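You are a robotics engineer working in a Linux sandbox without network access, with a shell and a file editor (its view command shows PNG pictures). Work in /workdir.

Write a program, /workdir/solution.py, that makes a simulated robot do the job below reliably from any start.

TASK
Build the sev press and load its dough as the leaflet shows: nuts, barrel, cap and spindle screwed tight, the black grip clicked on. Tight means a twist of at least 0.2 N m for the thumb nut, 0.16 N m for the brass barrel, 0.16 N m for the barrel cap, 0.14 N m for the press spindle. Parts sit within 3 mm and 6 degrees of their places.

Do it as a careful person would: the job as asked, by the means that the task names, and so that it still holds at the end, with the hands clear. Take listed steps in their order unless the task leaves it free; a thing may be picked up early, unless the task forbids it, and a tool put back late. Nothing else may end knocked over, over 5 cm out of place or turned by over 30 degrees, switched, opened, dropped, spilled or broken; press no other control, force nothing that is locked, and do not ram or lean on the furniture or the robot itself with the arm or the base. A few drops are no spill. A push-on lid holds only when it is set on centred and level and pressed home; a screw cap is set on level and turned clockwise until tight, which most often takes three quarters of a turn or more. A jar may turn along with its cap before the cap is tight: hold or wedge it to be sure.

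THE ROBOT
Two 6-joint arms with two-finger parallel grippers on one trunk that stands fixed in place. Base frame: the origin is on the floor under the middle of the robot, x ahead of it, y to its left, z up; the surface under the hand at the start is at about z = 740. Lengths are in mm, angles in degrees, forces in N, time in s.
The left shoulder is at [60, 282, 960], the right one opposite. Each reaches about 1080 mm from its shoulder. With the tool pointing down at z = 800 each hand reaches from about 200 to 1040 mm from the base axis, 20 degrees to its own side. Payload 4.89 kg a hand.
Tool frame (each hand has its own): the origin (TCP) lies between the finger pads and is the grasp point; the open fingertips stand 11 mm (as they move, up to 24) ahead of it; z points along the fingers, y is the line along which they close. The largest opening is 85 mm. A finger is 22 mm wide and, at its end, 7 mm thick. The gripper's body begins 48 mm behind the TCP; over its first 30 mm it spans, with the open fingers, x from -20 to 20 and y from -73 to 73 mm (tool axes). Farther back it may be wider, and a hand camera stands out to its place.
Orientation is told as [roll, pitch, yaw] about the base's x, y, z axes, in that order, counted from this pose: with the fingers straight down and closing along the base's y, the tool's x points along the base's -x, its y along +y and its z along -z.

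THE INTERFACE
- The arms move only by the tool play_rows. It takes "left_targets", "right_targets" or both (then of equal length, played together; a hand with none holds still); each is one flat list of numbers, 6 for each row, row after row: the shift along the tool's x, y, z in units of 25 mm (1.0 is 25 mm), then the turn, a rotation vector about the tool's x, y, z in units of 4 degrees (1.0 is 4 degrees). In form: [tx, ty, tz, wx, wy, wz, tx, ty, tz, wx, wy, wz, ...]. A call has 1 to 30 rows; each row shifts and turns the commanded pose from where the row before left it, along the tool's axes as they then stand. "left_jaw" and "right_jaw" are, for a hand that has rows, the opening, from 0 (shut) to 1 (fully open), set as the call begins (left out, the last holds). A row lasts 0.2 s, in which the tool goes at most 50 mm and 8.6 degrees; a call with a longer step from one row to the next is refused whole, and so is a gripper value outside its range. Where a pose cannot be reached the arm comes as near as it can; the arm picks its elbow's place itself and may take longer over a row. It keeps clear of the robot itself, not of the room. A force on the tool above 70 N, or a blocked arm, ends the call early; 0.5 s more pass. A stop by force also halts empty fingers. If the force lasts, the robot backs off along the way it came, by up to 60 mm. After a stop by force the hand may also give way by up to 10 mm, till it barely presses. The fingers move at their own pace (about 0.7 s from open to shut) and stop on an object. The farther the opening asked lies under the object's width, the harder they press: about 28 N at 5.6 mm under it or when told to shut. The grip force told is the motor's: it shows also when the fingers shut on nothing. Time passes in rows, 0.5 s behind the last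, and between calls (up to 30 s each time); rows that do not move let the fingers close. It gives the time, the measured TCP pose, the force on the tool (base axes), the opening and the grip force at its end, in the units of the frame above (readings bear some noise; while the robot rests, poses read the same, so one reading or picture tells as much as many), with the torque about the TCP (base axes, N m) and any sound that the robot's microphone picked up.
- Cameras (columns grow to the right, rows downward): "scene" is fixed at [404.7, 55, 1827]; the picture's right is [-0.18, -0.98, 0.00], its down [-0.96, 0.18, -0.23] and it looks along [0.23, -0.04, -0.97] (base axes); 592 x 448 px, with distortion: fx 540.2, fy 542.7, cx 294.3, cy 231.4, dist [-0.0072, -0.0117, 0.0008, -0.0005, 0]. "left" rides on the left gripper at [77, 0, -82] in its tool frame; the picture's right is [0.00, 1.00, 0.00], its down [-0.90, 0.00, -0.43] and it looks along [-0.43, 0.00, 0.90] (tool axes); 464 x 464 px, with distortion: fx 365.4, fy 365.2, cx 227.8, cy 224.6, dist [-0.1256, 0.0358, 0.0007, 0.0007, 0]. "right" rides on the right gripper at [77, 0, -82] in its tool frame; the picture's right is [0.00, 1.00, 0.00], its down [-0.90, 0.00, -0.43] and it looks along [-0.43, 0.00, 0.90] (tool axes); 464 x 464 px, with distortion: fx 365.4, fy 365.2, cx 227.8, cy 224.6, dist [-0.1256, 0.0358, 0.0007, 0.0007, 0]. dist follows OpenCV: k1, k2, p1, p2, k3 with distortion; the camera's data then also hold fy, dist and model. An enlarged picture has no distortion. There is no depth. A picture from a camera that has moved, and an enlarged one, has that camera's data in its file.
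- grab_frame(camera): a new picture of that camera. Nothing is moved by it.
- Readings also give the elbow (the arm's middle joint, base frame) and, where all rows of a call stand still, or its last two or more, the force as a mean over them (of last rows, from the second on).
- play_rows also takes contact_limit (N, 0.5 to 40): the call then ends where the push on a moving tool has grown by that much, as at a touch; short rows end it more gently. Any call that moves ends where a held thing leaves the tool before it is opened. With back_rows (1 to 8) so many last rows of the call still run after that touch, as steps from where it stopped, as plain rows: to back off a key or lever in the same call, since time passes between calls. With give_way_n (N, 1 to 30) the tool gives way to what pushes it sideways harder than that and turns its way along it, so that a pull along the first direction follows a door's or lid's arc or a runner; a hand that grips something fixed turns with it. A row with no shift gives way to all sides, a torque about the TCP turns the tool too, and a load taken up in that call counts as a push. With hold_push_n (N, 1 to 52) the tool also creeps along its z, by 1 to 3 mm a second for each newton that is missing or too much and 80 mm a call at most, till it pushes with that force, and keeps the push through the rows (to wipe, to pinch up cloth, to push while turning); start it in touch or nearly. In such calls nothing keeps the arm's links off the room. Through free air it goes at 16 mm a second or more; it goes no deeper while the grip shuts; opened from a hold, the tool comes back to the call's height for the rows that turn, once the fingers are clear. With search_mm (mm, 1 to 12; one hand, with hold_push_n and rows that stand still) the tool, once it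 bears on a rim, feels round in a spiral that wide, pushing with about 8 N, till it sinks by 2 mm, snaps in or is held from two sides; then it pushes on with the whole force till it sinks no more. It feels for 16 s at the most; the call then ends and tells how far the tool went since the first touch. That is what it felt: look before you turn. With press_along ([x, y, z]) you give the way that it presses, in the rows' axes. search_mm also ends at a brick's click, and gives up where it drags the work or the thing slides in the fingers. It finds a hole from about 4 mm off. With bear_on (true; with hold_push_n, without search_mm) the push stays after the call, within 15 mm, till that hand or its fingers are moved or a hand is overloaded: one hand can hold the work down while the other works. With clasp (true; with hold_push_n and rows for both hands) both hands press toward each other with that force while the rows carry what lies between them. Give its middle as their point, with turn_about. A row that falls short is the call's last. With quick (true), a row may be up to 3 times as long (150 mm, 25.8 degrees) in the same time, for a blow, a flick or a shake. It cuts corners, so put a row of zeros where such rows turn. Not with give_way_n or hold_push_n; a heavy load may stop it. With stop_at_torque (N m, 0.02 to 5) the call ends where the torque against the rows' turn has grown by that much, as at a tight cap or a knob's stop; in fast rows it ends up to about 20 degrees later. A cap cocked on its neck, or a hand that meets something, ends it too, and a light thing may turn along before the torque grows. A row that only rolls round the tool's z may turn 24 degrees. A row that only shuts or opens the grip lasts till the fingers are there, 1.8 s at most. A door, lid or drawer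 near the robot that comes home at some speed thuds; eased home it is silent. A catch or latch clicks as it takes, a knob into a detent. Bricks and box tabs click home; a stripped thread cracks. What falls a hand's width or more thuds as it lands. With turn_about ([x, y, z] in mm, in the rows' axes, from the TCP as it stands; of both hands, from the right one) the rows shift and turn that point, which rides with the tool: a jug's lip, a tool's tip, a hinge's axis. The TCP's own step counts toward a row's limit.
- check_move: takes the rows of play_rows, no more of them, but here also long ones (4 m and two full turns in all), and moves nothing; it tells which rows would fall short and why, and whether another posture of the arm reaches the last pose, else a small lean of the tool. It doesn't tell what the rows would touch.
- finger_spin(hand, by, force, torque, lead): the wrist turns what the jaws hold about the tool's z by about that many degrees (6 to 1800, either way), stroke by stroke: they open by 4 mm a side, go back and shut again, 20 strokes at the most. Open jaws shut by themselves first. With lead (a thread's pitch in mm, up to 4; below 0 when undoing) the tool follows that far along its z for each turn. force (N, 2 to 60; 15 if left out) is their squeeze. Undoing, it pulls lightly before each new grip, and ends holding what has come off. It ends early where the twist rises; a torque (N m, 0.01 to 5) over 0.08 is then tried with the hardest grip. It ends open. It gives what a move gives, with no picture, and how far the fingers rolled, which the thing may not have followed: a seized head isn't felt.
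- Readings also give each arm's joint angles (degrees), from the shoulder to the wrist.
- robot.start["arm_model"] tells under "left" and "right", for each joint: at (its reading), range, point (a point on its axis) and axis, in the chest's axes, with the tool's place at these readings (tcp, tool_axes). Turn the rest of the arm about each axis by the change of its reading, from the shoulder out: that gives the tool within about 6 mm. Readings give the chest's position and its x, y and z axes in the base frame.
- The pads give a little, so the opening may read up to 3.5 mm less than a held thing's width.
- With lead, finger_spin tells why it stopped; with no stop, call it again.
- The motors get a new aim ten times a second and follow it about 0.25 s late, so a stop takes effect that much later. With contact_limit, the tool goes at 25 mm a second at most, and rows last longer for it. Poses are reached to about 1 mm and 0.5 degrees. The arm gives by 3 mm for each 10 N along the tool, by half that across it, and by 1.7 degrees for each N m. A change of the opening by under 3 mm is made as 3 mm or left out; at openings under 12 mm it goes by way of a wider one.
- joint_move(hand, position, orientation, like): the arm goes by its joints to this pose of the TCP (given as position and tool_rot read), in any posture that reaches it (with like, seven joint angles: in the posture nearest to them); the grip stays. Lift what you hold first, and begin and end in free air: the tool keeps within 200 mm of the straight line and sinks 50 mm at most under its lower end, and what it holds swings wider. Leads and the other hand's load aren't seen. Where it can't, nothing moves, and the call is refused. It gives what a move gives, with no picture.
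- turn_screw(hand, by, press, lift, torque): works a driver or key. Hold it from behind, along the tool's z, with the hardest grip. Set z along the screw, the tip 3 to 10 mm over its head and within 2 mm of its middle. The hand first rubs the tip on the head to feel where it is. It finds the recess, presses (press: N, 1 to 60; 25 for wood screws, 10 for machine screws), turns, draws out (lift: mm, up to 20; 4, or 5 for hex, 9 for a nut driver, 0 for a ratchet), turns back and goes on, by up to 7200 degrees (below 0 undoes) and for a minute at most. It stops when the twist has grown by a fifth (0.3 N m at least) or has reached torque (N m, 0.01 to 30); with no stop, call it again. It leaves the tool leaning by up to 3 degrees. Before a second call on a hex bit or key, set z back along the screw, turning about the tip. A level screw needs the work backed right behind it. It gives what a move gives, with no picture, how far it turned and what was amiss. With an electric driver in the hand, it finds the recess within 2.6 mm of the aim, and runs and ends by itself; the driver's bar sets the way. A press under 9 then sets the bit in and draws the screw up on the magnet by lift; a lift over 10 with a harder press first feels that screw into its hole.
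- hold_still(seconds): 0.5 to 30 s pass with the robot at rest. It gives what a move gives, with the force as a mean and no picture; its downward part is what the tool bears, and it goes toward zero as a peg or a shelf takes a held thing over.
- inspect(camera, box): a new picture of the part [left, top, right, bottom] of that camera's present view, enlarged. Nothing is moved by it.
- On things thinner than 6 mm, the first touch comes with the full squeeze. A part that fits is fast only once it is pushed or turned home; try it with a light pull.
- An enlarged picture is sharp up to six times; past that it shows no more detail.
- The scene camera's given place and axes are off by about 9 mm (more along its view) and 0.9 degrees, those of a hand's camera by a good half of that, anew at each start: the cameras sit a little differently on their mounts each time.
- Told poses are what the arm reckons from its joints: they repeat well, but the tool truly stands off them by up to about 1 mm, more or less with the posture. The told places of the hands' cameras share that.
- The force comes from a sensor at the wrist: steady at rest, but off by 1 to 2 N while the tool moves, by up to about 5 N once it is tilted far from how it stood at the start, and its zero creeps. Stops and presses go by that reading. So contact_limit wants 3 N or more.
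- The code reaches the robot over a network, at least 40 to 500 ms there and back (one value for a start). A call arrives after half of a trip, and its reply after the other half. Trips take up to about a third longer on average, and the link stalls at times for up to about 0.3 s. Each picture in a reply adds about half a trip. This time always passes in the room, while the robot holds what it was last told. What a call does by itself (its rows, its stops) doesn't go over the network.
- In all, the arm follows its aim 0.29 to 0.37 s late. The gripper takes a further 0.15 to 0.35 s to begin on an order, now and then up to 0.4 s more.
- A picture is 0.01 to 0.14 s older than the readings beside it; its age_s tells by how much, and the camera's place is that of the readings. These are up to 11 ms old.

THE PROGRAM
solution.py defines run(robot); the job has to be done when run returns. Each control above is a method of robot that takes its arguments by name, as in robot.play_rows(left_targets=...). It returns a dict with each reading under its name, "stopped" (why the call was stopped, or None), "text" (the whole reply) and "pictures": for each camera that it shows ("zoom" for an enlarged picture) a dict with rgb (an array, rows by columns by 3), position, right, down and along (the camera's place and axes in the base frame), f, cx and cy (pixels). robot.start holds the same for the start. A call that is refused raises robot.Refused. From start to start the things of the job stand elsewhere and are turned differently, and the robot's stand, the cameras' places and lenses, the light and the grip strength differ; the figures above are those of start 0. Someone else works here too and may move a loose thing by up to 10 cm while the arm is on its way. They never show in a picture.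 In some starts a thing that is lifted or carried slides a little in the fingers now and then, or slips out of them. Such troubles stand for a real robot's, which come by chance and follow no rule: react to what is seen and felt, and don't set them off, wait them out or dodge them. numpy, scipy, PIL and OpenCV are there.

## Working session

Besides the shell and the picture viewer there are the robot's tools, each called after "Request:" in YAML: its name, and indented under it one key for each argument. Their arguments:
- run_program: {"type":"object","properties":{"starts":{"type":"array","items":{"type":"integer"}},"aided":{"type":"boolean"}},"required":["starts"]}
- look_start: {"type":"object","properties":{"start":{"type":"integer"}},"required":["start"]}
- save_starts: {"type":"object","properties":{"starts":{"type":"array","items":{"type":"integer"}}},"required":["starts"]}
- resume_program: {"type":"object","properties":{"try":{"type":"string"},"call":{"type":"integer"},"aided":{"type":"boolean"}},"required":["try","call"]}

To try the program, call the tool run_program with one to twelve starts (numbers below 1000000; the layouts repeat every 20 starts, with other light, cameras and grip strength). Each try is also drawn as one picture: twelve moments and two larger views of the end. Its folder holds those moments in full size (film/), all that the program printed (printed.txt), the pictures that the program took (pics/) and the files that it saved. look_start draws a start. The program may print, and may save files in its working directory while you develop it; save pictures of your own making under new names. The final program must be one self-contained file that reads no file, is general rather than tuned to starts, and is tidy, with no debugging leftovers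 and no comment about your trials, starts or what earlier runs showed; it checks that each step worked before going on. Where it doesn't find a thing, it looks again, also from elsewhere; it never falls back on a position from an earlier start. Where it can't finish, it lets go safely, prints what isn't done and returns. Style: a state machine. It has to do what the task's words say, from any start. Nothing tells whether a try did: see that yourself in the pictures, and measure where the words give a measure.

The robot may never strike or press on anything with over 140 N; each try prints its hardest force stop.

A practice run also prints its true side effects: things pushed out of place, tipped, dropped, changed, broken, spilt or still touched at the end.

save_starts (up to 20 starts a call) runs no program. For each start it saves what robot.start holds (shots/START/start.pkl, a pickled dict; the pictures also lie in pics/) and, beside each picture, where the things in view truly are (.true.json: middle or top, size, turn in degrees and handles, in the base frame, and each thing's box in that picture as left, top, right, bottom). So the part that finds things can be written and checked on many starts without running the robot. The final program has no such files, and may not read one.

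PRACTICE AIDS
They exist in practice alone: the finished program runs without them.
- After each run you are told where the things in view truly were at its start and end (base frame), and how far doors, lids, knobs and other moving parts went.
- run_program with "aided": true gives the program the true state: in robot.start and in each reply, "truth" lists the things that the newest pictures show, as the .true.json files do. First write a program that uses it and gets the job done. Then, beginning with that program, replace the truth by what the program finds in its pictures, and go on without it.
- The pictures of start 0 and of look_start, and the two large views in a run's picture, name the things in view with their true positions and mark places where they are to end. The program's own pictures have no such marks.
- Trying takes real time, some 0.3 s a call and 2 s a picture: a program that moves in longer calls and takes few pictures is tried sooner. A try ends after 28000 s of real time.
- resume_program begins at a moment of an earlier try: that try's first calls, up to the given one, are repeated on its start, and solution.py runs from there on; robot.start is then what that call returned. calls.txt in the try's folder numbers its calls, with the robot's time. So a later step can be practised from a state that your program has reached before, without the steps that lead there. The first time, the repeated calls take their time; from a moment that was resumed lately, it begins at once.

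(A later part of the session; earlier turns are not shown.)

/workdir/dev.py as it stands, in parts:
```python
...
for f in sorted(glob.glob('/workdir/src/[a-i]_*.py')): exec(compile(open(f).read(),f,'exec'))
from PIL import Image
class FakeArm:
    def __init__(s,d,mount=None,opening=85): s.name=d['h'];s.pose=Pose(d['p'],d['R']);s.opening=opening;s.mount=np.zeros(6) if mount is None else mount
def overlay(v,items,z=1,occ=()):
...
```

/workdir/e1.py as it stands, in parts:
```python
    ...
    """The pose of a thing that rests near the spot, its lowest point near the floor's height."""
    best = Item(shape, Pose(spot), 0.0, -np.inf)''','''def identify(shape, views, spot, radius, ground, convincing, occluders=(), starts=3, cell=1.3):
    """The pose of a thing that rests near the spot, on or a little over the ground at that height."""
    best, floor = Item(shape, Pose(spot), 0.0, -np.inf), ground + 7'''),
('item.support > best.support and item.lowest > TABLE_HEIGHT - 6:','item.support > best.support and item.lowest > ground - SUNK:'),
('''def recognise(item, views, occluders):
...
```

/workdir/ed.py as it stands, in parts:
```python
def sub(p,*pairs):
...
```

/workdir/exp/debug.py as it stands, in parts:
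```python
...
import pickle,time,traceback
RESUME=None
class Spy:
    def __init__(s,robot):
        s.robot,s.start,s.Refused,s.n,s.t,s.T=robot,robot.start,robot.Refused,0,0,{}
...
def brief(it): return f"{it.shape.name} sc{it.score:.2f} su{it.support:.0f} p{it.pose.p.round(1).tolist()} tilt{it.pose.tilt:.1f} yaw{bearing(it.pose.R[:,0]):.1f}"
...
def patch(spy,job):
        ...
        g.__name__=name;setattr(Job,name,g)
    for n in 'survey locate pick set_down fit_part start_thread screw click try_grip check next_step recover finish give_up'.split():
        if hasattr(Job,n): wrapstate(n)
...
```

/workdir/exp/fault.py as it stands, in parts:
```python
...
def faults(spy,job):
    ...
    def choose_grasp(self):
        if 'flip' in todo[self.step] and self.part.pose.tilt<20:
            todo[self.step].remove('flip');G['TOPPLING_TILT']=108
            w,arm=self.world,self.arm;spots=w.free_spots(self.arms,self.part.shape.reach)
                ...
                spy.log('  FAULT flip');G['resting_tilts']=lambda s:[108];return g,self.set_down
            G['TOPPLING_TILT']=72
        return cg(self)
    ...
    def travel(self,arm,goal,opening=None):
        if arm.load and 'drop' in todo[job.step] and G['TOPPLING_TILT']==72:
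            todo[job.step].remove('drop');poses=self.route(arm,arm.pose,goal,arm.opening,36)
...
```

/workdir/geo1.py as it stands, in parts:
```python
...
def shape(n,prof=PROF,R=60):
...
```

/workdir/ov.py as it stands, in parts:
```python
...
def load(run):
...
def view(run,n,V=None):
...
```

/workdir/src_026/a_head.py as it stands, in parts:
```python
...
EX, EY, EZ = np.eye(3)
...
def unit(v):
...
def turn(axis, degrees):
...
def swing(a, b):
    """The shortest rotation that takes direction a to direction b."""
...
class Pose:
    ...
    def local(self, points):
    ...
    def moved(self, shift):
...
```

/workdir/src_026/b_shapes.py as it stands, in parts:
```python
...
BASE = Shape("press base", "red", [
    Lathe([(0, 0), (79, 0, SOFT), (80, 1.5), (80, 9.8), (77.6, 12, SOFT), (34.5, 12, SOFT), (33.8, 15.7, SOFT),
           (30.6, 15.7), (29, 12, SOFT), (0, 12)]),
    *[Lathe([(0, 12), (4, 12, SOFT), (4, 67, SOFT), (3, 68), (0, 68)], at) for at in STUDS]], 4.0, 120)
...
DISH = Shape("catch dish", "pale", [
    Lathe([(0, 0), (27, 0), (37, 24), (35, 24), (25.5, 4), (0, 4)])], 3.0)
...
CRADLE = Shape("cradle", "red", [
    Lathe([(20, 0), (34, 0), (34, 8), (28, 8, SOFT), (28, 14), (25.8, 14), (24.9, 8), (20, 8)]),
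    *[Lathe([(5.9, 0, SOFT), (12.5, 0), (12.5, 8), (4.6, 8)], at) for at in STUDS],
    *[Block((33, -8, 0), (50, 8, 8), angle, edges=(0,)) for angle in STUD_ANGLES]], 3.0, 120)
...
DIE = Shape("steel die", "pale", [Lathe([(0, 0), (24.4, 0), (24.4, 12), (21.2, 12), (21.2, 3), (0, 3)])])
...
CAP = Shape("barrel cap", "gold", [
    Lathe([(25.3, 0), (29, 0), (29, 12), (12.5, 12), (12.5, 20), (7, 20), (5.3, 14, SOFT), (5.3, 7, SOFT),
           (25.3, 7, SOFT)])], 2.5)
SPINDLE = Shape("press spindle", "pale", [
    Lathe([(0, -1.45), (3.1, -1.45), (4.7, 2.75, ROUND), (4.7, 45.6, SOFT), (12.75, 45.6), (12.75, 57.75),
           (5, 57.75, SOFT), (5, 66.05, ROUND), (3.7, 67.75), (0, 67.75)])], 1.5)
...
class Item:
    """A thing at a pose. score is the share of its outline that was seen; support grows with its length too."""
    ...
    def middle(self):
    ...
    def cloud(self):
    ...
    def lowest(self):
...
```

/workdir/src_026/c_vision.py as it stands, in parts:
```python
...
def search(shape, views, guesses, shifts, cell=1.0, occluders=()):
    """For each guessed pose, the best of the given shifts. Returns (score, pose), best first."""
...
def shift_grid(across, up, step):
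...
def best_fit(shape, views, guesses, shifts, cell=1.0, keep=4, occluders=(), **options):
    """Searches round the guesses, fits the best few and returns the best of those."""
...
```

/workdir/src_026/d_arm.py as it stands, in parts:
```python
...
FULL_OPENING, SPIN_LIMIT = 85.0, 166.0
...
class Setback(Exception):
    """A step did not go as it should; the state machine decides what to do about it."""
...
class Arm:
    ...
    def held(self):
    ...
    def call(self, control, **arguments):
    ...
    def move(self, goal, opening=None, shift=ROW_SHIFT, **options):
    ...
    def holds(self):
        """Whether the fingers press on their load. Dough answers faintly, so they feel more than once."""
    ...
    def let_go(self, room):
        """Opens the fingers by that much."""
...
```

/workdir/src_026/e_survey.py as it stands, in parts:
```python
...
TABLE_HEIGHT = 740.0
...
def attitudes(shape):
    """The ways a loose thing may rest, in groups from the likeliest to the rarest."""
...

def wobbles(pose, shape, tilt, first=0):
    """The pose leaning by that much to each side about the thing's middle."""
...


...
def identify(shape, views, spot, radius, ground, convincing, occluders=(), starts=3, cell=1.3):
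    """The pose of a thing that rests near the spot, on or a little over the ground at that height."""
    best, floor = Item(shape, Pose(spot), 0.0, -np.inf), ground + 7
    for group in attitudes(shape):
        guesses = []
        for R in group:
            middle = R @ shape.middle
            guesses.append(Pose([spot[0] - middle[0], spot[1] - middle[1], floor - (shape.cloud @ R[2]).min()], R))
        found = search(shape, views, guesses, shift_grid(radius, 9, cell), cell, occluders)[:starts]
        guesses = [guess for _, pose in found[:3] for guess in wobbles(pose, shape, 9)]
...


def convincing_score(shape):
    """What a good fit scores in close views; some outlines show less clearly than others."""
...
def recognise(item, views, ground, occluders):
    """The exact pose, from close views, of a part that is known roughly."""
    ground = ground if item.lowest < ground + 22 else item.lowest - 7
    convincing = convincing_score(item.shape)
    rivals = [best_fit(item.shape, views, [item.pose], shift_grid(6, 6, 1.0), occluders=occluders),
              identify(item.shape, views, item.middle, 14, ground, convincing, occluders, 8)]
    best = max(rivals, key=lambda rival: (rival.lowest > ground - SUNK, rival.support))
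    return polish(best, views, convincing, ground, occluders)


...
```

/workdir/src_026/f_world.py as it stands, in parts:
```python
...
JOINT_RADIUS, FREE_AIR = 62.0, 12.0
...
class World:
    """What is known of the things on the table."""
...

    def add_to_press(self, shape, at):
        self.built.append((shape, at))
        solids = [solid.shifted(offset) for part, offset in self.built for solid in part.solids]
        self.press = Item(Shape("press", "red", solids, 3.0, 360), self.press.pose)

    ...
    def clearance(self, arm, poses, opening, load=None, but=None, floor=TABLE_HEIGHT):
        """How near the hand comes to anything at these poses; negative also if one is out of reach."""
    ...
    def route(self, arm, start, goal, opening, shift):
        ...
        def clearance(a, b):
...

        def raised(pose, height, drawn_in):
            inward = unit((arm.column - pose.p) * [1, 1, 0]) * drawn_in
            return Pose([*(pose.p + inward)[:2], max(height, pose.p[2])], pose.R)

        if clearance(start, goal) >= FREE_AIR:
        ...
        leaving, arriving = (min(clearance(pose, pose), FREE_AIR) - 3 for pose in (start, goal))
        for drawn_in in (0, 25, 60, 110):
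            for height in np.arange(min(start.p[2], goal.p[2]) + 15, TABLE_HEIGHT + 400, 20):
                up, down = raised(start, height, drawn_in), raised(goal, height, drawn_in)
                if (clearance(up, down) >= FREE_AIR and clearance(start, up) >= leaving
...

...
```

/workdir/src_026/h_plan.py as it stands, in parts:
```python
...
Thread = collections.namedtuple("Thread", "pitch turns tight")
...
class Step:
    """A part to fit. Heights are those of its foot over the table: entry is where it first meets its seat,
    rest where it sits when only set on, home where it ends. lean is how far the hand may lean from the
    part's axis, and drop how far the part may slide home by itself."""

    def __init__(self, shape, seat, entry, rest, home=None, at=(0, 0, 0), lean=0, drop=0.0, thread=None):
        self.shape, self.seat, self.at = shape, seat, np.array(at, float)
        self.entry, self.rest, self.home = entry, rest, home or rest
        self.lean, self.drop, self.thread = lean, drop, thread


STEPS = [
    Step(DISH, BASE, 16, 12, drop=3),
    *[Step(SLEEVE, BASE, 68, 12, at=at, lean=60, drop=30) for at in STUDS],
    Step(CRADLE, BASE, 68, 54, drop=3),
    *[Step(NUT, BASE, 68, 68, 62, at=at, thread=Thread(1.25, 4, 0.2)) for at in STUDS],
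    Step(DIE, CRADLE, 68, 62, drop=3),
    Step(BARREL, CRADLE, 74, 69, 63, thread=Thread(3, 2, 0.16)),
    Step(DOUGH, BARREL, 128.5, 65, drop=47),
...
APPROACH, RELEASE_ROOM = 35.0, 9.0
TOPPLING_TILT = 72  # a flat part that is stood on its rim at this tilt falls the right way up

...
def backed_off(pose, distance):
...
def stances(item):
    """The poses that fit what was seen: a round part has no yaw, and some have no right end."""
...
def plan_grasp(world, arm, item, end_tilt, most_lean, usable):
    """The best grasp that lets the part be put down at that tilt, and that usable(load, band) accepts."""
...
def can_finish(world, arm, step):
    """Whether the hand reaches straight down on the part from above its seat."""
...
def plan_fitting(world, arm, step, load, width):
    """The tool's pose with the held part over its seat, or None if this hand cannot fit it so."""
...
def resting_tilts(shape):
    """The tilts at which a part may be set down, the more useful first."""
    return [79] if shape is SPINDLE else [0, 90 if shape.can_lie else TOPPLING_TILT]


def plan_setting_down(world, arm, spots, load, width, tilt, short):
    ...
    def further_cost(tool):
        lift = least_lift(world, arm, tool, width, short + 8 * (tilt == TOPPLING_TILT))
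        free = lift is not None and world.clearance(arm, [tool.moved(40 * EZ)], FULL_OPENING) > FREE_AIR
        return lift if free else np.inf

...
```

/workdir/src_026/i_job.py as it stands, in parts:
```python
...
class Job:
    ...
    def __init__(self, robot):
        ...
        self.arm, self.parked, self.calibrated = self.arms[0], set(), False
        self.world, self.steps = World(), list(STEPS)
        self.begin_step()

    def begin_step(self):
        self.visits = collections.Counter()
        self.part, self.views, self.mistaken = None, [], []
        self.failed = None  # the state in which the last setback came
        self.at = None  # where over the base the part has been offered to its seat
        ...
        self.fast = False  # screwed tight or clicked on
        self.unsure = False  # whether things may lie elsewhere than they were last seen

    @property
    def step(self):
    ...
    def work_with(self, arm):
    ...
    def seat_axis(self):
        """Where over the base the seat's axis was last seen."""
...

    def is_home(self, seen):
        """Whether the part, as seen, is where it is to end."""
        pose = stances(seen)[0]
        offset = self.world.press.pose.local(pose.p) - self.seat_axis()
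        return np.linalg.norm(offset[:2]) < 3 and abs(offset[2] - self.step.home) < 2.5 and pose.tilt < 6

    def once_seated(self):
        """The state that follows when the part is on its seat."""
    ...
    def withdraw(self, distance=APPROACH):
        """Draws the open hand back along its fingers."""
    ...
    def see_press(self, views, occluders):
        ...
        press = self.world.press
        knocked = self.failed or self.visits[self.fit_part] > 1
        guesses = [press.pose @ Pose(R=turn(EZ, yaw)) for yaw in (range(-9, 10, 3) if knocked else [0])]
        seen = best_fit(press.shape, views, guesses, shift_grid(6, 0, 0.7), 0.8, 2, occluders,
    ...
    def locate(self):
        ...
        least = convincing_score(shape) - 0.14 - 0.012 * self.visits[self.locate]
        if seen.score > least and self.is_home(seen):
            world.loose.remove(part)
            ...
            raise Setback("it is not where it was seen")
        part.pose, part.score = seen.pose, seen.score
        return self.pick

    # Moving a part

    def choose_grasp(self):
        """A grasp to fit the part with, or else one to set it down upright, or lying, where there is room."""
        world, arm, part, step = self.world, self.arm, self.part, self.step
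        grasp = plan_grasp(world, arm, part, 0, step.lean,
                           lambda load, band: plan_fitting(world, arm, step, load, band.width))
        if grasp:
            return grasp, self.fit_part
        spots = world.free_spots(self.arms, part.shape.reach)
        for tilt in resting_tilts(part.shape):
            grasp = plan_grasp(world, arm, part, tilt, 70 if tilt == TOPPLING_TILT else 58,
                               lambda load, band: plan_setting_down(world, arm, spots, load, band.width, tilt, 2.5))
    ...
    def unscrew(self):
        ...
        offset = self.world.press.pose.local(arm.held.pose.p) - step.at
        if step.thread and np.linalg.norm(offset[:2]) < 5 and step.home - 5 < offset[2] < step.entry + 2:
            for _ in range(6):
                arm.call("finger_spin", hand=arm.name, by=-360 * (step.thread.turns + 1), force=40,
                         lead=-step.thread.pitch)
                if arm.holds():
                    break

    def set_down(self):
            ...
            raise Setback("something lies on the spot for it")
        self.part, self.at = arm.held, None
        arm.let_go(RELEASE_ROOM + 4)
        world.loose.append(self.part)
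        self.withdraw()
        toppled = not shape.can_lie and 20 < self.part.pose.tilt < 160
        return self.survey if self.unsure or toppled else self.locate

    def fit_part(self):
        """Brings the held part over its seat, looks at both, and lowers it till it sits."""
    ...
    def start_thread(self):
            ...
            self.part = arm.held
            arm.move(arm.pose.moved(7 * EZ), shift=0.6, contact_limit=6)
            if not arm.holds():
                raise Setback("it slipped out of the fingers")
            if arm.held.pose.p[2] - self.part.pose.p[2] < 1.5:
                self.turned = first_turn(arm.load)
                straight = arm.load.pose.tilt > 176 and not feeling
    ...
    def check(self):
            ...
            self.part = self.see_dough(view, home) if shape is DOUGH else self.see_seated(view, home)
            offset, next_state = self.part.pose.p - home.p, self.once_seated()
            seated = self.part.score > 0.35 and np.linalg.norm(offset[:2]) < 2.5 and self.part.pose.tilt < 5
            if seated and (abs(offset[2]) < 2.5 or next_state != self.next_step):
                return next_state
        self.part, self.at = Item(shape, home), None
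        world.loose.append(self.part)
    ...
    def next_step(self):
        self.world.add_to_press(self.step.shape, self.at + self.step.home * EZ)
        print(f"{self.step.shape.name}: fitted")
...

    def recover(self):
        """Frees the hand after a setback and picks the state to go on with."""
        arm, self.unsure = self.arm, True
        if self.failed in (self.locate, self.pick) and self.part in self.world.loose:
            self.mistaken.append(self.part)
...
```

```bash
cd /workdir; cat ed.py; python - <<'E'
from ed import sub
sub('h',
('''    part's axis, and drop how far the part may slide home by itself."""

    def __init__(self, shape, seat, entry, rest, home=None, at=(0, 0, 0), lean=0, drop=0.0, thread=None):''',
'''    part's axis, drop how far the part may slide home by itself, and over the unfastened part below it."""

    def __init__(self, shape, seat, entry, rest, home=None, at=(0, 0, 0), lean=0, drop=0.0, thread=None, over=None):'''),
('self.lean, self.drop, self.thread = lean, drop, thread','self.lean, self.drop, self.thread, self.over = lean, drop, thread, over'),
('at=at, lean=60, drop=30)','at=at, lean=60, drop=30, over=DISH)'),
('Step(CRADLE, BASE, 68, 54, drop=3)','Step(CRADLE, BASE, 68, 54, drop=3, over=DISH)'),
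('74, 69, 63, thread=Thread(3, 2, 0.16))','74, 69, 63, thread=Thread(3, 2, 0.16), over=DIE)'),
('TOPPLING_TILT = 72  # a flat part that is stood on its rim at this tilt falls the right way up','TOPPLING_TILTS = [62, 72]  # a flat part that is stood on its rim so falls the right way up'),
('''    return [79] if shape is SPINDLE else [0, 90 if shape.can_lie else TOPPLING_TILT]
''','''    return [79] if shape is SPINDLE else [0, 90] if shape.can_lie else [0] + TOPPLING_TILTS


def topples(shape, tilt):
    return not shape.can_lie and 20 < tilt < 160
'''),
('short + 8 * (tilt == TOPPLING_TILT))','short + 8 * topples(load.shape, tilt))'),
('''        free = lift is not None and world.clearance(arm, [tool.moved(40 * EZ)], FULL_OPENING) > FREE_AIR
''','''        leaving = [tool.moved(40 * EZ), backed_off(tool, APPROACH + 10).moved(40 * EZ)]
        free = lift is not None and world.clearance(arm, leaving, FULL_OPENING) > FREE_AIR
'''))
sub('f',
('''    def add_to_press(self, shape, at):
        self.built.append((shape, at))
        solids''','''    def set_built(self, built):
        self.built = built
        solids'''),
('''        def raised(pose, height, drawn_in):
            inward = unit((arm.column - pose.p) * [1, 1, 0]) * drawn_in
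            return Pose([*(pose.p + inward)[:2], max(height, pose.p[2])], pose.R)
''','''        def raised(pose, height, drawn_in, upright):
            inward = unit((arm.column - pose.p) * [1, 1, 0]) * drawn_in
            R = swing(pose.axis, -EZ) @ pose.R if upright else pose.R
            return Pose([*(pose.p + inward)[:2], max(height, pose.p[2])], R)
'''),
('for drawn_in in (0, 25, 60, 110):','for upright, drawn_in in itertools.product((False, True), (0, 25, 60, 110)):'),
('up, down = raised(start, height, drawn_in), raised(goal, height, drawn_in)','up, down = (raised(pose, height, drawn_in, upright) for pose in (start, goal))'))
sub('i',
('''        self.world, self.steps = World(), list(STEPS)
        self.begin_step()

    def begin_step(self):
        self.visits = collections.Counter()
''','''        self.world, self.steps = World(), list(STEPS)
        self.all_visits = collections.defaultdict(collections.Counter)
        self.begin_step()

    def begin_step(self):
        self.visits = self.all_visits[self.step if self.steps else None]
'''),
('''        self.unsure = False  # whether things may lie elsewhere than they were last seen
''','''        self.unsure = False  # whether things may lie elsewhere than they were last seen
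        self.knocked = False  # whether the part may have hit the one below it
'''),
('''    def is_home(self, seen):
        """Whether the part, as seen, is where it is to end."""
        pose = stances(seen)[0]
        offset = self.world.press.pose.local(pose.p) - self.seat_axis()
        return np.linalg.norm(offset[:2]) < 3 and abs(offset[2] - self.step.home) < 2.5 and pose.tilt < 6
''','''    def is_seated(self, seen, axis):
        """Whether the part, as seen, is in its place, or stands on its seat and is still to be fastened."""
        step, pose, next_state = self.step, stances(seen)[0], self.once_seated()
        highest = step.entry if next_state != self.next_step and self.visits[next_state] < 4 else step.home
        offset = self.world.press.pose.local(pose.p) - axis
        return np.linalg.norm(offset[:2]) < 2.7 and step.home - 2.5 < offset[2] < highest + 2.5 and pose.tilt < 5.5
'''),
('''        knocked = self.failed or self.visits[self.fit_part] > 1
        guesses = [press.pose @ Pose(R=turn(EZ, yaw)) for yaw in (range(-9, 10, 3) if knocked else [0])]''',
'''        yaws = range(-9, 10, 3) if self.failed or self.visits[self.fit_part] > 1 else [0]
        guesses = [press.pose @ Pose(R=turn(EZ, yaw)) for yaw in yaws]'''),
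('if seen.score > least and self.is_home(seen):','if seen.score > least and self.is_seated(seen, self.seat_axis()):'),
('''        part.pose, part.score = seen.pose, seen.score
        return self.pick
''','''        part.pose, part.score = seen.pose, seen.score
        if np.linalg.norm((part.middle - world.press.pose.p)[:2]) < BASE.radius:
            self.knocked = True
            return self.pick
        return self.look_back if self.knocked and self.step.over else self.pick
'''),
('''        grasp = plan_grasp(world, arm, part, 0, step.lean,
                           lambda load, band: plan_fitting(world, arm, step, load, band.width))
        if grasp:
            return grasp, self.fit_part
''','''        if not (self.knocked and step.over):
            grasp = plan_grasp(world, arm, part, 0, step.lean,
                               lambda load, band: plan_fitting(world, arm, step, load, band.width))
            if grasp:
                return grasp, self.fit_part
'''),
('70 if tilt == TOPPLING_TILT else 58','70 if topples(part.shape, tilt) else 58'),
('''        if step.thread and np.linalg.norm(offset[:2]) < 5 and step.home - 5 < offset[2] < step.entry + 2:
            for _ in range(6):
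                arm.call("finger_spin", hand=arm.name, by=-360 * (step.thread.turns + 1), force=40,
                         lead=-step.thread.pitch)
                if arm.holds():
                    break
''','''        on_seat = np.linalg.norm(offset[:2]) < 6 and step.home - 5 < offset[2] < step.entry + 4
        if not (step.thread and on_seat and self.resists_pull()):
            return
        for _ in range(6 if arm.load.pose.tilt > 170 else 0):
            arm.call("finger_spin", hand=arm.name, by=-360 * (step.thread.turns + 1), force=40,
                     lead=-step.thread.pitch)
            if arm.holds():
                return
        raise Setback("it does not come off its thread")

    def resists_pull(self):
        """Whether the held part stays down under a light pull."""
        arm, before = self.arm, self.arm.pose
        arm.move(before.moved(7 * EZ), shift=0.6, contact_limit=6)
        if not arm.holds():
            raise Setback("it slipped out of the fingers")
        return arm.pose.p[2] - before.p[2] < 1.5
'''),
('''        self.part, self.at = arm.held, None
        arm.let_go(RELEASE_ROOM + 4)
        world.loose.append(self.part)
        self.withdraw()
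        toppled = not shape.can_lie and 20 < self.part.pose.tilt < 160
''','''        self.part, self.at = arm.held, None
        toppled = topples(shape, self.part.pose.tilt)
        if toppled:
            self.part.pose = Pose([*self.part.middle[:2], TABLE_HEIGHT])
        arm.let_go(RELEASE_ROOM + 4)
        world.loose.append(self.part)
        self.withdraw()
'''),
('''            arm.move(arm.pose.moved(7 * EZ), shift=0.6, contact_limit=6)
            if not arm.holds():
                raise Setback("it slipped out of the fingers")
            if arm.held.pose.p[2] - self.part.pose.p[2] < 1.5:
''','''            if self.resists_pull():
'''),
('''            offset, next_state = self.part.pose.p - home.p, self.once_seated()
            seated = self.part.score > 0.35 and np.linalg.norm(offset[:2]) < 2.5 and self.part.pose.tilt < 5
            if seated and (abs(offset[2]) < 2.5 or next_state != self.next_step):
                return next_state
''','''            if self.part.score > 0.35 and self.is_seated(self.part, self.at):
                return self.once_seated()
'''),
('self.world.add_to_press(self.step.shape, self.at + self.step.home * EZ)','self.world.set_built(self.world.built + [(self.step.shape, self.at + self.step.home * EZ)])'),
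('''    def recover(self):
        """Frees the hand after a setback and picks the state to go on with."""
        arm, self.unsure = self.arm, True
''','''    def look_back(self):
        """Opens the step of the part below again, to check that part and to set it right if need be."""
        world, step = self.world, next(step for step in STEPS if step.shape is self.step.over)
        self.work_with(max(self.arms, key=lambda arm: (can_finish(world, arm, step), arm is self.arm)))
        world.set_built([(shape, at) for shape, at in world.built if shape is not step.shape])
        self.steps.insert(0, step)
        self.begin_step()
        self.at = self.seat_axis()
        return self.check

    def recover(self):
        """Frees the hand after a setback and picks the state to go on with."""
        arm, self.unsure = self.arm, True
        self.knocked |= arm.load is not None
'''))
E
grep -l "add_to_press\|TOPPLING_TILT\b" *.py exp/*.py
```

```text
def sub(p,*pairs):
    p='/workdir/src/'+[f for f in __import__('os').listdir('/workdir/src') if f.startswith(p+'_')][0];s=open(p).read()
    for a,b in pairs:
        assert s.count(a)==1,(p,a,s.count(a))
        s=s.replace(a,b)
    open(p,'w').write(s)
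e1.py
e2.py
fin.py
final_022.py
ov.py
solution.py
st.py
t32.py
exp/debug.py
exp/fault.py
```

```bash
cd /workdir; python - <<'E'
s=open('dev.py').read()
s=s.replace("from PIL import Image\n","from PIL import Image\nWorld.add_to_press=lambda s,shape,at:s.set_built(s.built+[(shape,at)])\n",1);open('dev.py','w').write(s)
s=open('exp/debug.py').read()
s=s.replace("RESUME=None\n","RESUME=None\nWorld.add_to_press=lambda s,shape,at:s.set_built(s.built+[(shape,at)])\n",1).replace("next_step recover","next_step look_back recover");open('exp/debug.py','w').write(s)
s=open('exp/fault.py').read()
s=s.replace("G['TOPPLING_TILT']=108","G['FLIPPING']=True").replace("G['TOPPLING_TILT']=72","G['FLIPPING']=False").replace("G['TOPPLING_TILT']==72","not G.get('FLIPPING')");open('exp/fault.py','w').write(s)
E
cat > t42.py <<'E'
exec(open('st.py').read())
run='026_start137';V,F=load(run);views=[view(run,n,V) for n in (706,708)]
f=[f for f in F if f[2]==[706,708]][0];it=Item(CAP,Pose(f[4],f[5]))
for tilt in (0,180):
  for z in (740,748):
    R=turn(EY,tilt);p=Pose([*it.middle[:2],z-(CAP.cloud@R[2]).min()],R)
    print(tilt,z,brief(best_fit(CAP,views,[p],shift_grid(3,0,1.))))
print(brief(identify(CAP,views,it.middle,14,740,.7,(),8)))
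print([ (round(s,2),p.p.round(1),round(p.tilt)) for s,p in search(CAP,views,[Pose([*it.middle[:2],747]),Pose([*it.middle[:2],767],turn(EY,180))],shift_grid(14,9,1.3),1.3)])
E
python t42.py; grep -A12 "^# survey barrel cap call678" runs/026_start137/log.txt >/dev/null; sed -n '872,900p' runs/026_start137/log.txt | grep "^    " | head -4
```

```text
0 740 barrel cap sc0.31 su-4 p[479.0, 84.3, 739.1] m[479.0, 84.0, 749.0] tilt2.8 yaw-0.0
0 748 barrel cap sc0.55 su90 p[481.6, 83.9, 748.3] m[482.0, 84.0, 758.0] tilt0.3 yaw0.0
180 740 barrel cap sc0.66 su128 p[481.6, 83.9, 760.3] m[482.0, 84.0, 750.0] tilt179.8 yaw180.0
180 748 barrel cap sc0.40 su31 p[481.1, 84.7, 766.5] m[481.0, 84.0, 757.0] tilt176.6 yaw-179.9
barrel cap sc0.66 su128 p[481.6, 83.9, 760.4] m[482.0, 84.0, 750.0] tilt179.8 yaw180.0
[(np.float64(0.6), array([481.6,  83.8, 759.2]), 180), (np.float64(0.43), array([481.6,  83.8, 747. ]), 0)]
    barrel cap sc0.61 su161 p[481.5, 82.2, 757.1] tilt171.2 yaw178.9 
    black hand grip sc0.71 su316 p[441.3, -244.3, 739.4] tilt0.7 yaw6.1 
    press spindle sc0.48 su124 p[761.9, -111.7, 755.1] tilt80.3 yaw-100.2 
    board sc0.79 su258 p[678.9, 295.8, 739.8] tilt0.0 yaw0.3 
```

```bash
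cd /workdir; sed -n '872,900p' runs/026_start137/log.txt | grep "^    " ; cat > t42.py <<'E'
exec(open('st.py').read())
run='026_start137';V,F=load(run);views=[view(run,n,V) for n in (706,708)]
it=Item(CAP,Pose([481.5, 82.2, 757.1],turn(EZ,178.9)@turn(EY,171.2)))
for k in range(0,360,60):
    it=Item(CAP,Pose([481.5, 82.2, 757.1],turn(EZ,k)@turn(EY,171.2)))
    print(it.lowest.round(1),brief(recognise(it,views,740,[])),'|',brief(identify(CAP,views,it.middle,14,740,.7,(),8)))
E
python t42.py
```

```text
    barrel cap sc0.61 su161 p[481.5, 82.2, 757.1] tilt171.2 yaw178.9 
    black hand grip sc0.71 su316 p[441.3, -244.3, 739.4] tilt0.7 yaw6.1 
    press spindle sc0.48 su124 p[761.9, -111.7, 755.1] tilt80.3 yaw-100.2 
    board sc0.79 su258 p[678.9, 295.8, 739.8] tilt0.0 yaw0.3 
    board sc0.87 su306 p[680.0, -234.2, 740.0] tilt0.0 yaw0.0 
    cradle rails sc1.00 su0 p[679.9, 295.8, 739.8] tilt0.0 yaw0.3 
    spindle holder sc1.00 su0 p[680.0, -234.2, 740.0] tilt0.0 yaw0.0 
    leaflet sc1.00 su0 p[841.4, 32.8, 739.9] tilt30.0 yaw-2.0 
    wall sc1.00 su0 p[1022.4, 30.8, 739.9] tilt0.0 yaw0.0
735.4 barrel cap sc0.66 su127 p[481.6, 83.9, 760.3] m[482.0, 84.0, 750.0] tilt179.5 yaw179.9 | barrel cap sc0.55 su92 p[481.5, 83.9, 758.0] m[481.0, 84.0, 748.0] tilt174.7 yaw179.8
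735.4 barrel cap sc0.66 su128 p[481.7, 83.9, 760.4] m[482.0, 84.0, 750.0] tilt179.4 yaw180.0 | barrel cap sc0.66 su128 p[481.7, 83.9, 760.4] m[482.0, 84.0, 750.0] tilt179.4 yaw180.0
735.4 barrel cap sc0.66 su128 p[481.6, 83.9, 760.4] m[482.0, 84.0, 750.0] tilt179.5 yaw180.0 | barrel cap sc0.66 su128 p[481.6, 83.9, 760.4] m[482.0, 84.0, 750.0] tilt179.5 yaw180.0
735.4 barrel cap sc0.57 su96 p[481.1, 83.9, 755.7] m[481.0, 85.0, 746.0] tilt174.2 yaw179.9 | barrel cap sc0.56 su91 p[481.2, 83.9, 756.2] m[480.0, 85.0, 746.0] tilt174.0 yaw-180.0
735.4 barrel cap sc0.66 su128 p[481.6, 83.9, 760.4] m[482.0, 84.0, 750.0] tilt179.5 yaw180.0 | barrel cap sc0.66 su128 p[481.6, 83.9, 760.4] m[482.0, 84.0, 750.0] tilt179.5 yaw180.0
735.4 barrel cap sc0.66 su127 p[481.7, 83.9, 760.4] m[482.0, 84.0, 750.0] tilt179.4 yaw180.0 | barrel cap sc0.66 su127 p[481.7, 83.9, 760.4] m[482.0, 84.0, 750.0] tilt179.4 yaw180.0
```

```bash
cd /workdir; python - <<'E'
from ed import sub
sub('e',
('''def wobbles(pose''','''def resting(shape, rotations, spot, ground):
    """Poses in these attitudes with the thing's middle over the spot and its lowest point on the ground."""
    return [Pose([*(spot - R @ shape.middle)[:2], ground - (shape.cloud @ R[2]).min()], R) for R in rotations]


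def wobbles(pose'''),
('''    best, floor = Item(shape, Pose(spot), 0.0, -np.inf), ground + 7
    for group in attitudes(shape):
        guesses = []
        for R in group:
            middle = R @ shape.middle
            guesses.append(Pose([spot[0] - middle[0], spot[1] - middle[1], floor - (shape.cloud @ R[2]).min()], R))
''','''    best = Item(shape, Pose(spot), 0.0, -np.inf)
    for group in attitudes(shape):
        guesses = resting(shape, group, spot, ground + 7)
'''),
('''    ground = ground if item.lowest < ground + 22 else item.lowest - 7
    convincing = convincing_score(item.shape)
    rivals = [best_fit(item.shape, views, [item.pose], shift_grid(6, 6, 1.0), occluders=occluders),
              identify(item.shape, views, item.middle, 14, ground, convincing, occluders, 8)]
''','''    shape, convincing = item.shape, convincing_score(item.shape)
    ground = ground if item.lowest < ground + 22 else item.lowest - 7
    flat = resting(shape, attitudes(shape)[0], item.middle, ground)
    rivals = [best_fit(shape, views, [item.pose], shift_grid(6, 6, 1.0), occluders=occluders),
              best_fit(shape, views, flat, shift_grid(6, 0, 1.0), occluders=occluders),
              identify(shape, views, item.middle, 14, ground, convincing, occluders, 8)]
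'''))
E
python t42.py | cut -c1-100; cat mock.py | cut -c1-200 | head -70
```

```text
735.4 barrel cap sc0.66 su129 p[481.6, 83.9, 760.4] m[482.0, 84.0, 750.0] tilt179.7 yaw180.0 | barre
735.4 barrel cap sc0.66 su128 p[481.7, 83.9, 760.4] m[482.0, 84.0, 750.0] tilt179.4 yaw180.0 | barre
735.4 barrel cap sc0.66 su129 p[481.6, 83.8, 760.3] m[482.0, 84.0, 750.0] tilt179.7 yaw180.0 | barre
735.4 barrel cap sc0.66 su129 p[481.6, 83.9, 760.4] m[482.0, 84.0, 750.0] tilt179.7 yaw180.0 | barre
735.4 barrel cap sc0.66 su128 p[481.6, 83.9, 760.3] m[482.0, 84.0, 750.0] tilt179.8 yaw180.0 | barre
735.4 barrel cap sc0.66 su128 p[481.6, 83.9, 760.3] m[482.0, 84.0, 750.0] tilt179.8 yaw180.0 | barre
# kinematic mock with simple seats and faked vision
exec(open('data.py').read())
import sys,traceback
class Refused(Exception): pass
def layout_items(s):
    K=found(s);fur=[i for i in K if i.shape in(BOARD,HOLDER,RAILS,LEAFLET)]
    foot=np.mean([b.pose.p for b in fur if b.shape is BOARD],axis=0)+158*EX
    fur.append(Item(WALL,Pose(foot+185*EX)))
    fits=[Item(SHAPES[n],Pose(p,R),sc) for n,p,R,sc,_,_ in pickle.load(open(f'v/fits{s}.pkl','rb'))]
    loose=[]
    for t in truth(s):
        sh=NAMES.get(t['name'])
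        if sh in(None,BASE): continue
        c=true_middle(t)
        f=[i for i in fits if i.shape is sh and np.linalg.norm(i.middle-c)<12]
        if f: loose.append(f[0])
        else: loose.append(Item(sh,Pose([c[0],c[1],t['foot_top_z'][0]],turn(EZ,t['yaw']+(0 if sh is CRADLE else 0)))))
    if '-i' in sys.argv:
        for i in loose:
            if i.shape in(DISH,CRADLE,DIE,CAP,GRIP,BARREL) and i.shape.name.split()[-1] not in os.environ.get('SKIP',''):
                low=i.lowest;m=i.middle;R=turn(EZ,bearing(i.pose.R[:,0]))@turn(EY,180)
                if i.shape is CRADLE: m=np.array([500,330,0.]) if s%2 else m;low=740 if s%2 else 757
                i.pose=Pose([m[0],m[1],low+i.shape.height],R)
    return true_base(s),fur,loose
class Sim:
    Refused=Refused
    def __init__(s,n):
        s.start=pickle.load(open(f'/workdir/shots/{n}/start.pkl','rb'));s.r=dict(s.start);s.r.update(stopped=None,text='');s.t=0;s.calls=0
        s.base,s.fur,s.loose=layout_items(n);s.items=[Item(BASE,s.base)]+s.loose
        s.H={}
        for h in('left','right'):
            s.H[h]=dict(pose=Pose(s.r[h+'_position'],Rotation.from_euler('xyz',s.r[h+'_tool_rot'],degrees=True).as_matrix()@TOOL_DOWN),w=85.,g=0,held=None,T=0)
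        s.turned={};s.warn=set()
    def rep(s,**k):
        s.calls+=1;s.r['t']=round(s.t,1);s.r.pop('heard',None);s.r['stopped']=None
        for h,H in s.H.items():
            s.r[h+'_position']=H['pose'].p.round(1).tolist();s.r[h+'_tool_rot']=Rotation.from_matrix(H['pose'].R@TOOL_DOWN).as_euler('xyz',degrees=True).round(1).tolist()
            s.r[h+'_gripper_width']=round(H['w'],1);s.r[h+'_gripper_force']=H['g'];s.r[h+'_ft_torque']=[0,0,H['T']]
        s.r.update(k);return dict(s.r)
    def seat(s,it):
        if it.shape in REVERSIBLE and it.pose.tilt>170:
            F=Pose(it.shape.height*EZ,turn(EX,180));it.pose=it.pose@F
            for H in s.H.values():
                if H['held'] and H['held'][0] is it: H['held']=(it,H['held'][1]@F)
        loc=s.base.local(it.pose.p)
        for st in STEPS:
            if st.shape is it.shape and np.linalg.norm(loc[:2]-st.at[:2])<2.5 and it.pose.tilt<6: return st
    def floor(s,it):
        st=s.seat(it)
        if st: return 740+st.rest-(s.turned.get(it,0)/360*st.thread.pitch if st.thread else 0)-it.pose.p[2]
        return 740-it.lowest
    def jaw(s,H,w):
        if H['held'] and w>H['w']:
            it=H['held'][0];H['held']=None;H['T']=0;st=s.seat(it);d=s.floor(it)
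            if d<-3 and not(st and -d<st.drop+2): print('      !! dropped',it.shape.name,round(d,1))
            it.pose=it.pose.moved(d*EZ)
            if not it.shape.can_lie and 20<it.pose.tilt<90:
                print('      topple',it.shape.name,'from',round(it.pose.tilt),'lift',round(-d,1))
                it.pose=Pose([*(it.middle-unit(it.pose.axis*[1,1,0])*.7*it.shape.radius)[:2],740],swing(it.pose.axis,EZ)@it.pose.R)
            if not it.shape.can_lie and 90<it.pose.tilt<160:
                it.pose=Pose([*(it.middle+unit(it.pose.axis*[1,1,0])*.7*it.shape.radius)[:2],740+it.shape.height],swing(it.pose.axis,-EZ)@it.pose.R)
            if st:
                it.pose=Pose([*s.base.apply(st.at)[:2],it.pose.p[2]],swing(it.pose.axis,EZ)@it.pose.R)
        if H['held']: return
        if w<H['w']:
            best=None
            for it in s.items[1:]:
                if it.gap(H['pose'].p)>60: continue
                cl=np.vstack([x.surface(1.) for x in it.shape.solids])
                L=H['pose'].local(it.pose.apply(cl));tip=fingertip_lead(H['w']-10)
```

```bash
cd /workdir; sed -n 70,140p mock.py | cut -c1-230; cat both.sh
```

```text
                L=H['pose'].local(it.pose.apply(cl));tip=fingertip_lead(H['w']-10)
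                m=(abs(L[:,0])<11)&(L[:,2]<tip-.3)&(L[:,2]>tip-38)&(abs(L[:,1])<H['w']/2+1)
                if m.any():
                    wd=np.ptp(L[m,1]);m=m&(L[:,2]<fingertip_lead(wd)-.2)
                    if m.any() and (best is None or np.ptp(L[m,1])>best[0]): best=(np.ptp(L[m,1]),it,(L[m,1].max()+L[m,1].min())/2)
            if best and best[0]>w:
                wd,it,off=best
                if abs(off)>1.5: print('      !! off centre',it.shape.name,round(off,1))
                H['w']=wd-1;H['g']=2 if it.shape is DOUGH else 28;H['held']=(it,H['pose'].inverse()@it.pose);return
        H['w']=w;H['g']=28 if w==0 else 0
    def collide(s,h,H,pose):
        B=hand_balls(round(H['w']));P=pose.apply(B[:,:3]);r=B[:,3]
        for it in s.items+s.fur:
            if H['held'] and it is H['held'][0]: continue
            if (it.gap(P)-r).min()<0:
                d=(it.distance(P)-r).min()
                if d<-.4: return f'{h} hand in {it.shape.name} {d:.0f}'
            if H['held'] and not s.seat(H['held'][0]):
                c=(pose@H['held'][1]).apply(H['held'][0].shape.cloud)
                if it.gap(c).min()<0 and it.distance(c).min()<-2.5: return f'{H["held"][0].shape.name} in {it.shape.name}'
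        if (P[:,2]-r).min()<739.7: return f'{h} hand in table'
        o=s.H['left' if h=='right' else 'right']['pose']
        if np.linalg.norm(o.p-pose.p)<230: return 'hands close'
    def play_rows(s,**k):
        stopped=None;extra={};n=0
        for h,H in s.H.items():
            if h+'_targets' not in k: continue
            rows=np.array(k[h+'_targets']).reshape(-1,6)*([25]*3+[4]*3);assert 1<=len(rows)<=30
            for w in rows:
                if np.linalg.norm(w[:3])>50 or np.linalg.norm(w[3:])>max(8.6,24*(not np.any(w[:5]))): raise Refused(str(w))
            if h+'_jaw' in k: assert 0<=k[h+'_jaw']<=1;s.jaw(H,85*k[h+'_jaw'])
            if 'hold_push_n' in k and H['held']:
                it=H['held'][0];d=s.floor(it)
                if d>-20: H['pose']=H['pose'].moved(d*EZ);it.pose=H['pose']@H['held'][1]
            if k.get('hold_push_n',0)>25 and H['w']==0:
                g=[i for i in s.items if i.shape is GRIP][0];g.pose=Pose([*g.pose.p[:2],924],g.pose.R);extra['heard']='a click'
            about=Pose(k.get('turn_about',(0,0,0)))
            for w in rows:
                sub=max(1,int(np.linalg.norm(w[:3])/(0.5 if 'contact_limit' in k else 12)));n+=max(1,np.linalg.norm(w[:3])/5) if 'contact_limit' in k else 1
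                for j in range(sub):
                    Rs=Rotation.from_rotvec(w[3:]/sub,degrees=True).as_matrix()
                    back=Rotation.from_rotvec(-w[3:]/sub*j,degrees=True).as_matrix()
                    new=H['pose']@about@Pose(back@w[:3]/sub,Rs)@about.inverse()
                    if ARMS[h].posture(new).margin<-3 and (h,'reach') not in s.warn: s.warn.add((h,'reach'));print('      !! out of reach',h,new.p.round(),ARMS[h].posture(new).angles.round())
                    if H['held']:
                        s.seat(H['held'][0]);it,rel=H['held'];old=it.pose;it.pose=new@rel;st=s.seat(it)
                        if st and st.thread and it.pose.p[2]<740+st.rest+5:
                            a=-rotvec(it.pose.R@old.R.T)[2];tot=(st.rest-st.home)/st.thread.pitch*360
                            if s.floor(it)>-1.5 or s.turned.get(it,0)>10:
                                s.turned[it]=min(max(s.turned.get(it,0)+a,0),tot)
                                if s.turned[it]>10 and new.p[2]-H['pose'].p[2]>.2: it.pose=old;stopped='touch';break
                                new=new.moved(s.floor(it)*EZ);it.pose=new@rel
                                H['T']=.02+max(0,s.turned[it]-tot+30)*.01
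                                if H['T']>k.get('stop_at_torque',9): H['pose']=new;stopped='torque';break
                        elif s.floor(it)>0 and new.p[2]<H['pose'].p[2]-.01:
                            if 'contact_limit' not in k: print('      !! pressed',it.shape.name)
                            it.pose=old;stopped='touch';break
                    c=s.collide(h,H,new)
                    if c and 'contact_limit' in k:
                        print('      (touch)',c) if 'black hand' not in c else 0;stopped='touch'
                        if H['held']: it.pose=old
                        break
                    if c and c not in s.warn: s.warn.add(c);print('      !!',c,new.p.round(),STATE[0])
                    H['pose']=new
                if stopped: break
        s.t+=.9+.2*n/sum(h+'_targets' in k for h in s.H);return s.rep(stopped=stopped,**extra)
    def finger_spin(s,hand,by,force,lead):
        H=s.H[hand];it,rel=H['held'];s.turned[it]=0;H['pose']=H['pose'].moved(8*EZ);it.pose=H['pose']@rel;print('      undo');return s.rep()
    def inspect(s,camera,box):
        assert 0<=box[0]<box[2]<=464 and 0<=box[1]<box[3]<=464,box
        s.t+=.5;return dict(s.rep(),pictures={'zoom':None})
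#!/bin/bash
export OMP_NUM_THREADS=1 OPENBLAS_NUM_THREADS=1; (python $1 0 1 2 3 6 10 > v/o1.txt 2>&1 & python $1 12 13 14 15 16 18 > v/o2.txt 2>&1; wait); cat v/o1.txt v/o2.txt
```

```bash
cd /workdir; sed -n 140,200p mock.py | cut -c1-230; time ./both.sh mock.py | cut -c1-150 | tail -50
```

```text
        s.t+=.5;return dict(s.rep(),pictures={'zoom':None})
class View:
    def __init__(s,p,arm): s.hand=arm.name;s.told=Pose()
def fit(shape,views,pose,*a,**k):
    if shape.name=='press': return Item(shape,SIM.base,.8,100)
    mid=pose.apply(shape.middle)
    it=min((i for i in SIM.items if i.shape is shape),key=lambda i:np.linalg.norm(i.middle-mid))
    if np.linalg.norm(it.middle-mid)>25: return Item(shape,pose,.1,0)
    ax=it.pose.axis
    if shape in REVERSIBLE and ax@pose.axis<0: ax=-ax
    R=swing(pose.axis,ax)@pose.R
    if shape.period:
        a=rotvec(R.T@it.pose.R)[2];R=R@turn(EZ,wrap(a,shape.period))
    return Item(shape,Pose(it.middle-R@shape.middle,R),.8,100)
def best_fit(shape,views,guesses,*a,**k): return fit(shape,views,k.get('prior') or guesses[0])
def recognise(item,views,g,occ): return fit(item.shape,views,item.pose)
def calibrate(views,guess): return np.zeros(6),Item(BASE,SIM.base,.8)
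class TopView:
    def __init__(s,*a): pass
    def find_press(s,shape,last=None): return Item(shape,SIM.base)
    def find_furniture(s): return list(SIM.fur)
    def explain(s,i): pass
    def find_cloths(s): return None
    def find_fallen(s,*a): return []
    def find_parts(s,shapes,unlike): return [Item(i.shape,i.pose,.7) for i in SIM.loose if not SIM.seat(i)]
STATE=['']
V='-v' in sys.argv
def wrapstate(name):
    f=getattr(Job,name)
    def g(self,*a):
        STATE[0]=name;t=time.process_time()
        try: return f(self,*a)
        finally:
            dt=time.process_time()-t;LOG.append(f'{name}'+(f'/{self.arm.name[0]}' if name=='pick' else '')+(f'({dt:.0f}s)' if dt>4 else ''))
    g.__name__=name;setattr(Job,name,g)
for n in 'survey locate pick set_down fit_part start_thread screw click try_grip check recover finish give_up'.split(): wrapstate(n)
_next=Job.next_step
def nxt(self):
    L=[l for l in LOG if l not in('locate','fit_part','check','start_thread','screw','click')]
    if V or len(L)>1 or len(LOG)>7: print(f'   {self.step.shape.name} t{SIM.t:.0f}:',' '.join(LOG))
    LOG.clear()
    import io
    with contextlib.redirect_stdout(io.StringIO()): return _next(self)
Job.next_step=nxt
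_pg=plan_grasp
def plan_grasp(world,arm,item,*a):
    g=_pg(world,arm,item,*a)
    if g and (V or item.pose.tilt>3 or g.hold.tilt<179):
        tool=g.pose@g.hold.inverse();LOG.append(f'[tilt{item.pose.tilt:.0f} tool{180-tool.tilt:.0f} lean{180-g.hold.tilt:.0f} w{g.band.width} h{g.band.height} open{g.opening:.0f}]')
    return g
if '-f' in sys.argv: exec(open('exp/fault.py').read());P_DROP=0;P_UNDO=.3
for n in [int(a) for a in sys.argv[1:] if a[0]!='-']:
    print('== layout',n);SIM=Sim(n);LOG=[];job=Job(SIM);ARMS={a.name:a for a in job.arms};SIM.log=print;'-f' in sys.argv and faults(SIM,job);t0=time.time()
    try: job.run()
    except Exception: traceback.print_exc(limit=-4)
    print('  ',' '.join(LOG),f'| sim {SIM.t:.0f}s calls {SIM.calls} real {time.time()-t0:.0f}s')
dough roll: 'View' object has no attribute 'mottling'
dough roll: 'View' object has no attribute 'mottling'
dough roll: 'View' object has no attribute 'mottling'
dough roll: 'View' object has no attribute 'mottling'
dough roll: 'View' object has no attribute 'mottling'
dough roll: 'View' object has no attribute 'mottling'
dough roll: 'View' object has no attribute 'mottling'
dough roll: 'View' object has no attribute 'mottling'
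dough roll: 'View' object has no attribute 'mottling'
dough roll: 'View' object has no attribute 'mottling'
Not done: dough roll, white piston, barrel cap, press spindle, black hand grip
   locate pick/r fit_part check recover survey check recover survey check recover survey check recover survey check recover survey check recover surve
== layout 16
   catch dish t81: survey locate pick/l fit_part check
   leg sleeve t175: locate [tilt90 tool40 lean50 w18 h33 open32] pick/l(5s) fit_part check
   cradle t202: locate [tilt8 tool8 lean0 w68 h5 open82] pick/l fit_part check
   thumb nut t484: locate [tilt46 tool46 lean0 w25.8 h9.5 open40] pick/l fit_part start_thread screw check
dough roll: 'View' object has no attribute 'mottling'
dough roll: 'View' object has no attribute 'mottling'
dough roll: 'View' object has no attribute 'mottling'
dough roll: 'View' object has no attribute 'mottling'
dough roll: 'View' object has no attribute 'mottling'
dough roll: 'View' object has no attribute 'mottling'
dough roll: 'View' object has no attribute 'mottling'
dough roll: 'View' object has no attribute 'mottling'
dough roll: 'View' object has no attribute 'mottling'
dough roll: 'View' object has no attribute 'mottling'
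dough roll: 'View' object has no attribute 'mottling'
dough roll: 'View' object has no attribute 'mottling'
Not done: dough roll, white piston, barrel cap, press spindle, black hand grip
   locate pick/r fit_part check recover survey check recover survey check recover survey check recover survey check recover survey check recover surve
== layout 18
   catch dish t79: survey locate pick/l fit_part check
   cradle t193: locate [tilt5 tool5 lean0 w68 h5 open82] pick/l fit_part check
   steel die t505: locate [tilt21 tool21 lean0 w48.8 h9.5 open63] pick/r fit_part check
   brass barrel t556: locate [tilt15 tool15 lean0 w49.4 h48 open63] pick/r fit_part start_thread screw check
dough roll: 'View' object has no attribute 'mottling'
dough roll: 'View' object has no attribute 'mottling'
dough roll: 'View' object has no attribute 'mottling'
dough roll: 'View' object has no attribute 'mottling'
dough roll: 'View' object has no attribute 'mottling'
dough roll: 'View' object has no attribute 'mottling'
dough roll: 'View' object has no attribute 'mottling'
dough roll: 'View' object has no attribute 'mottling'
dough roll: 'View' object has no attribute 'mottling'
dough roll: 'View' object has no attribute 'mottling'
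dough roll: 'View' object has no attribute 'mottling'
dough roll: 'View' object has no attribute 'mottling'
Not done: dough roll, white piston, barrel cap, press spindle, black hand grip
   locate pick/r fit_part check recover survey check recover survey check recover survey check recover survey check recover survey check recover surve
real	1m48.505s
user	3m32.178s
sys	0m0.464s
```

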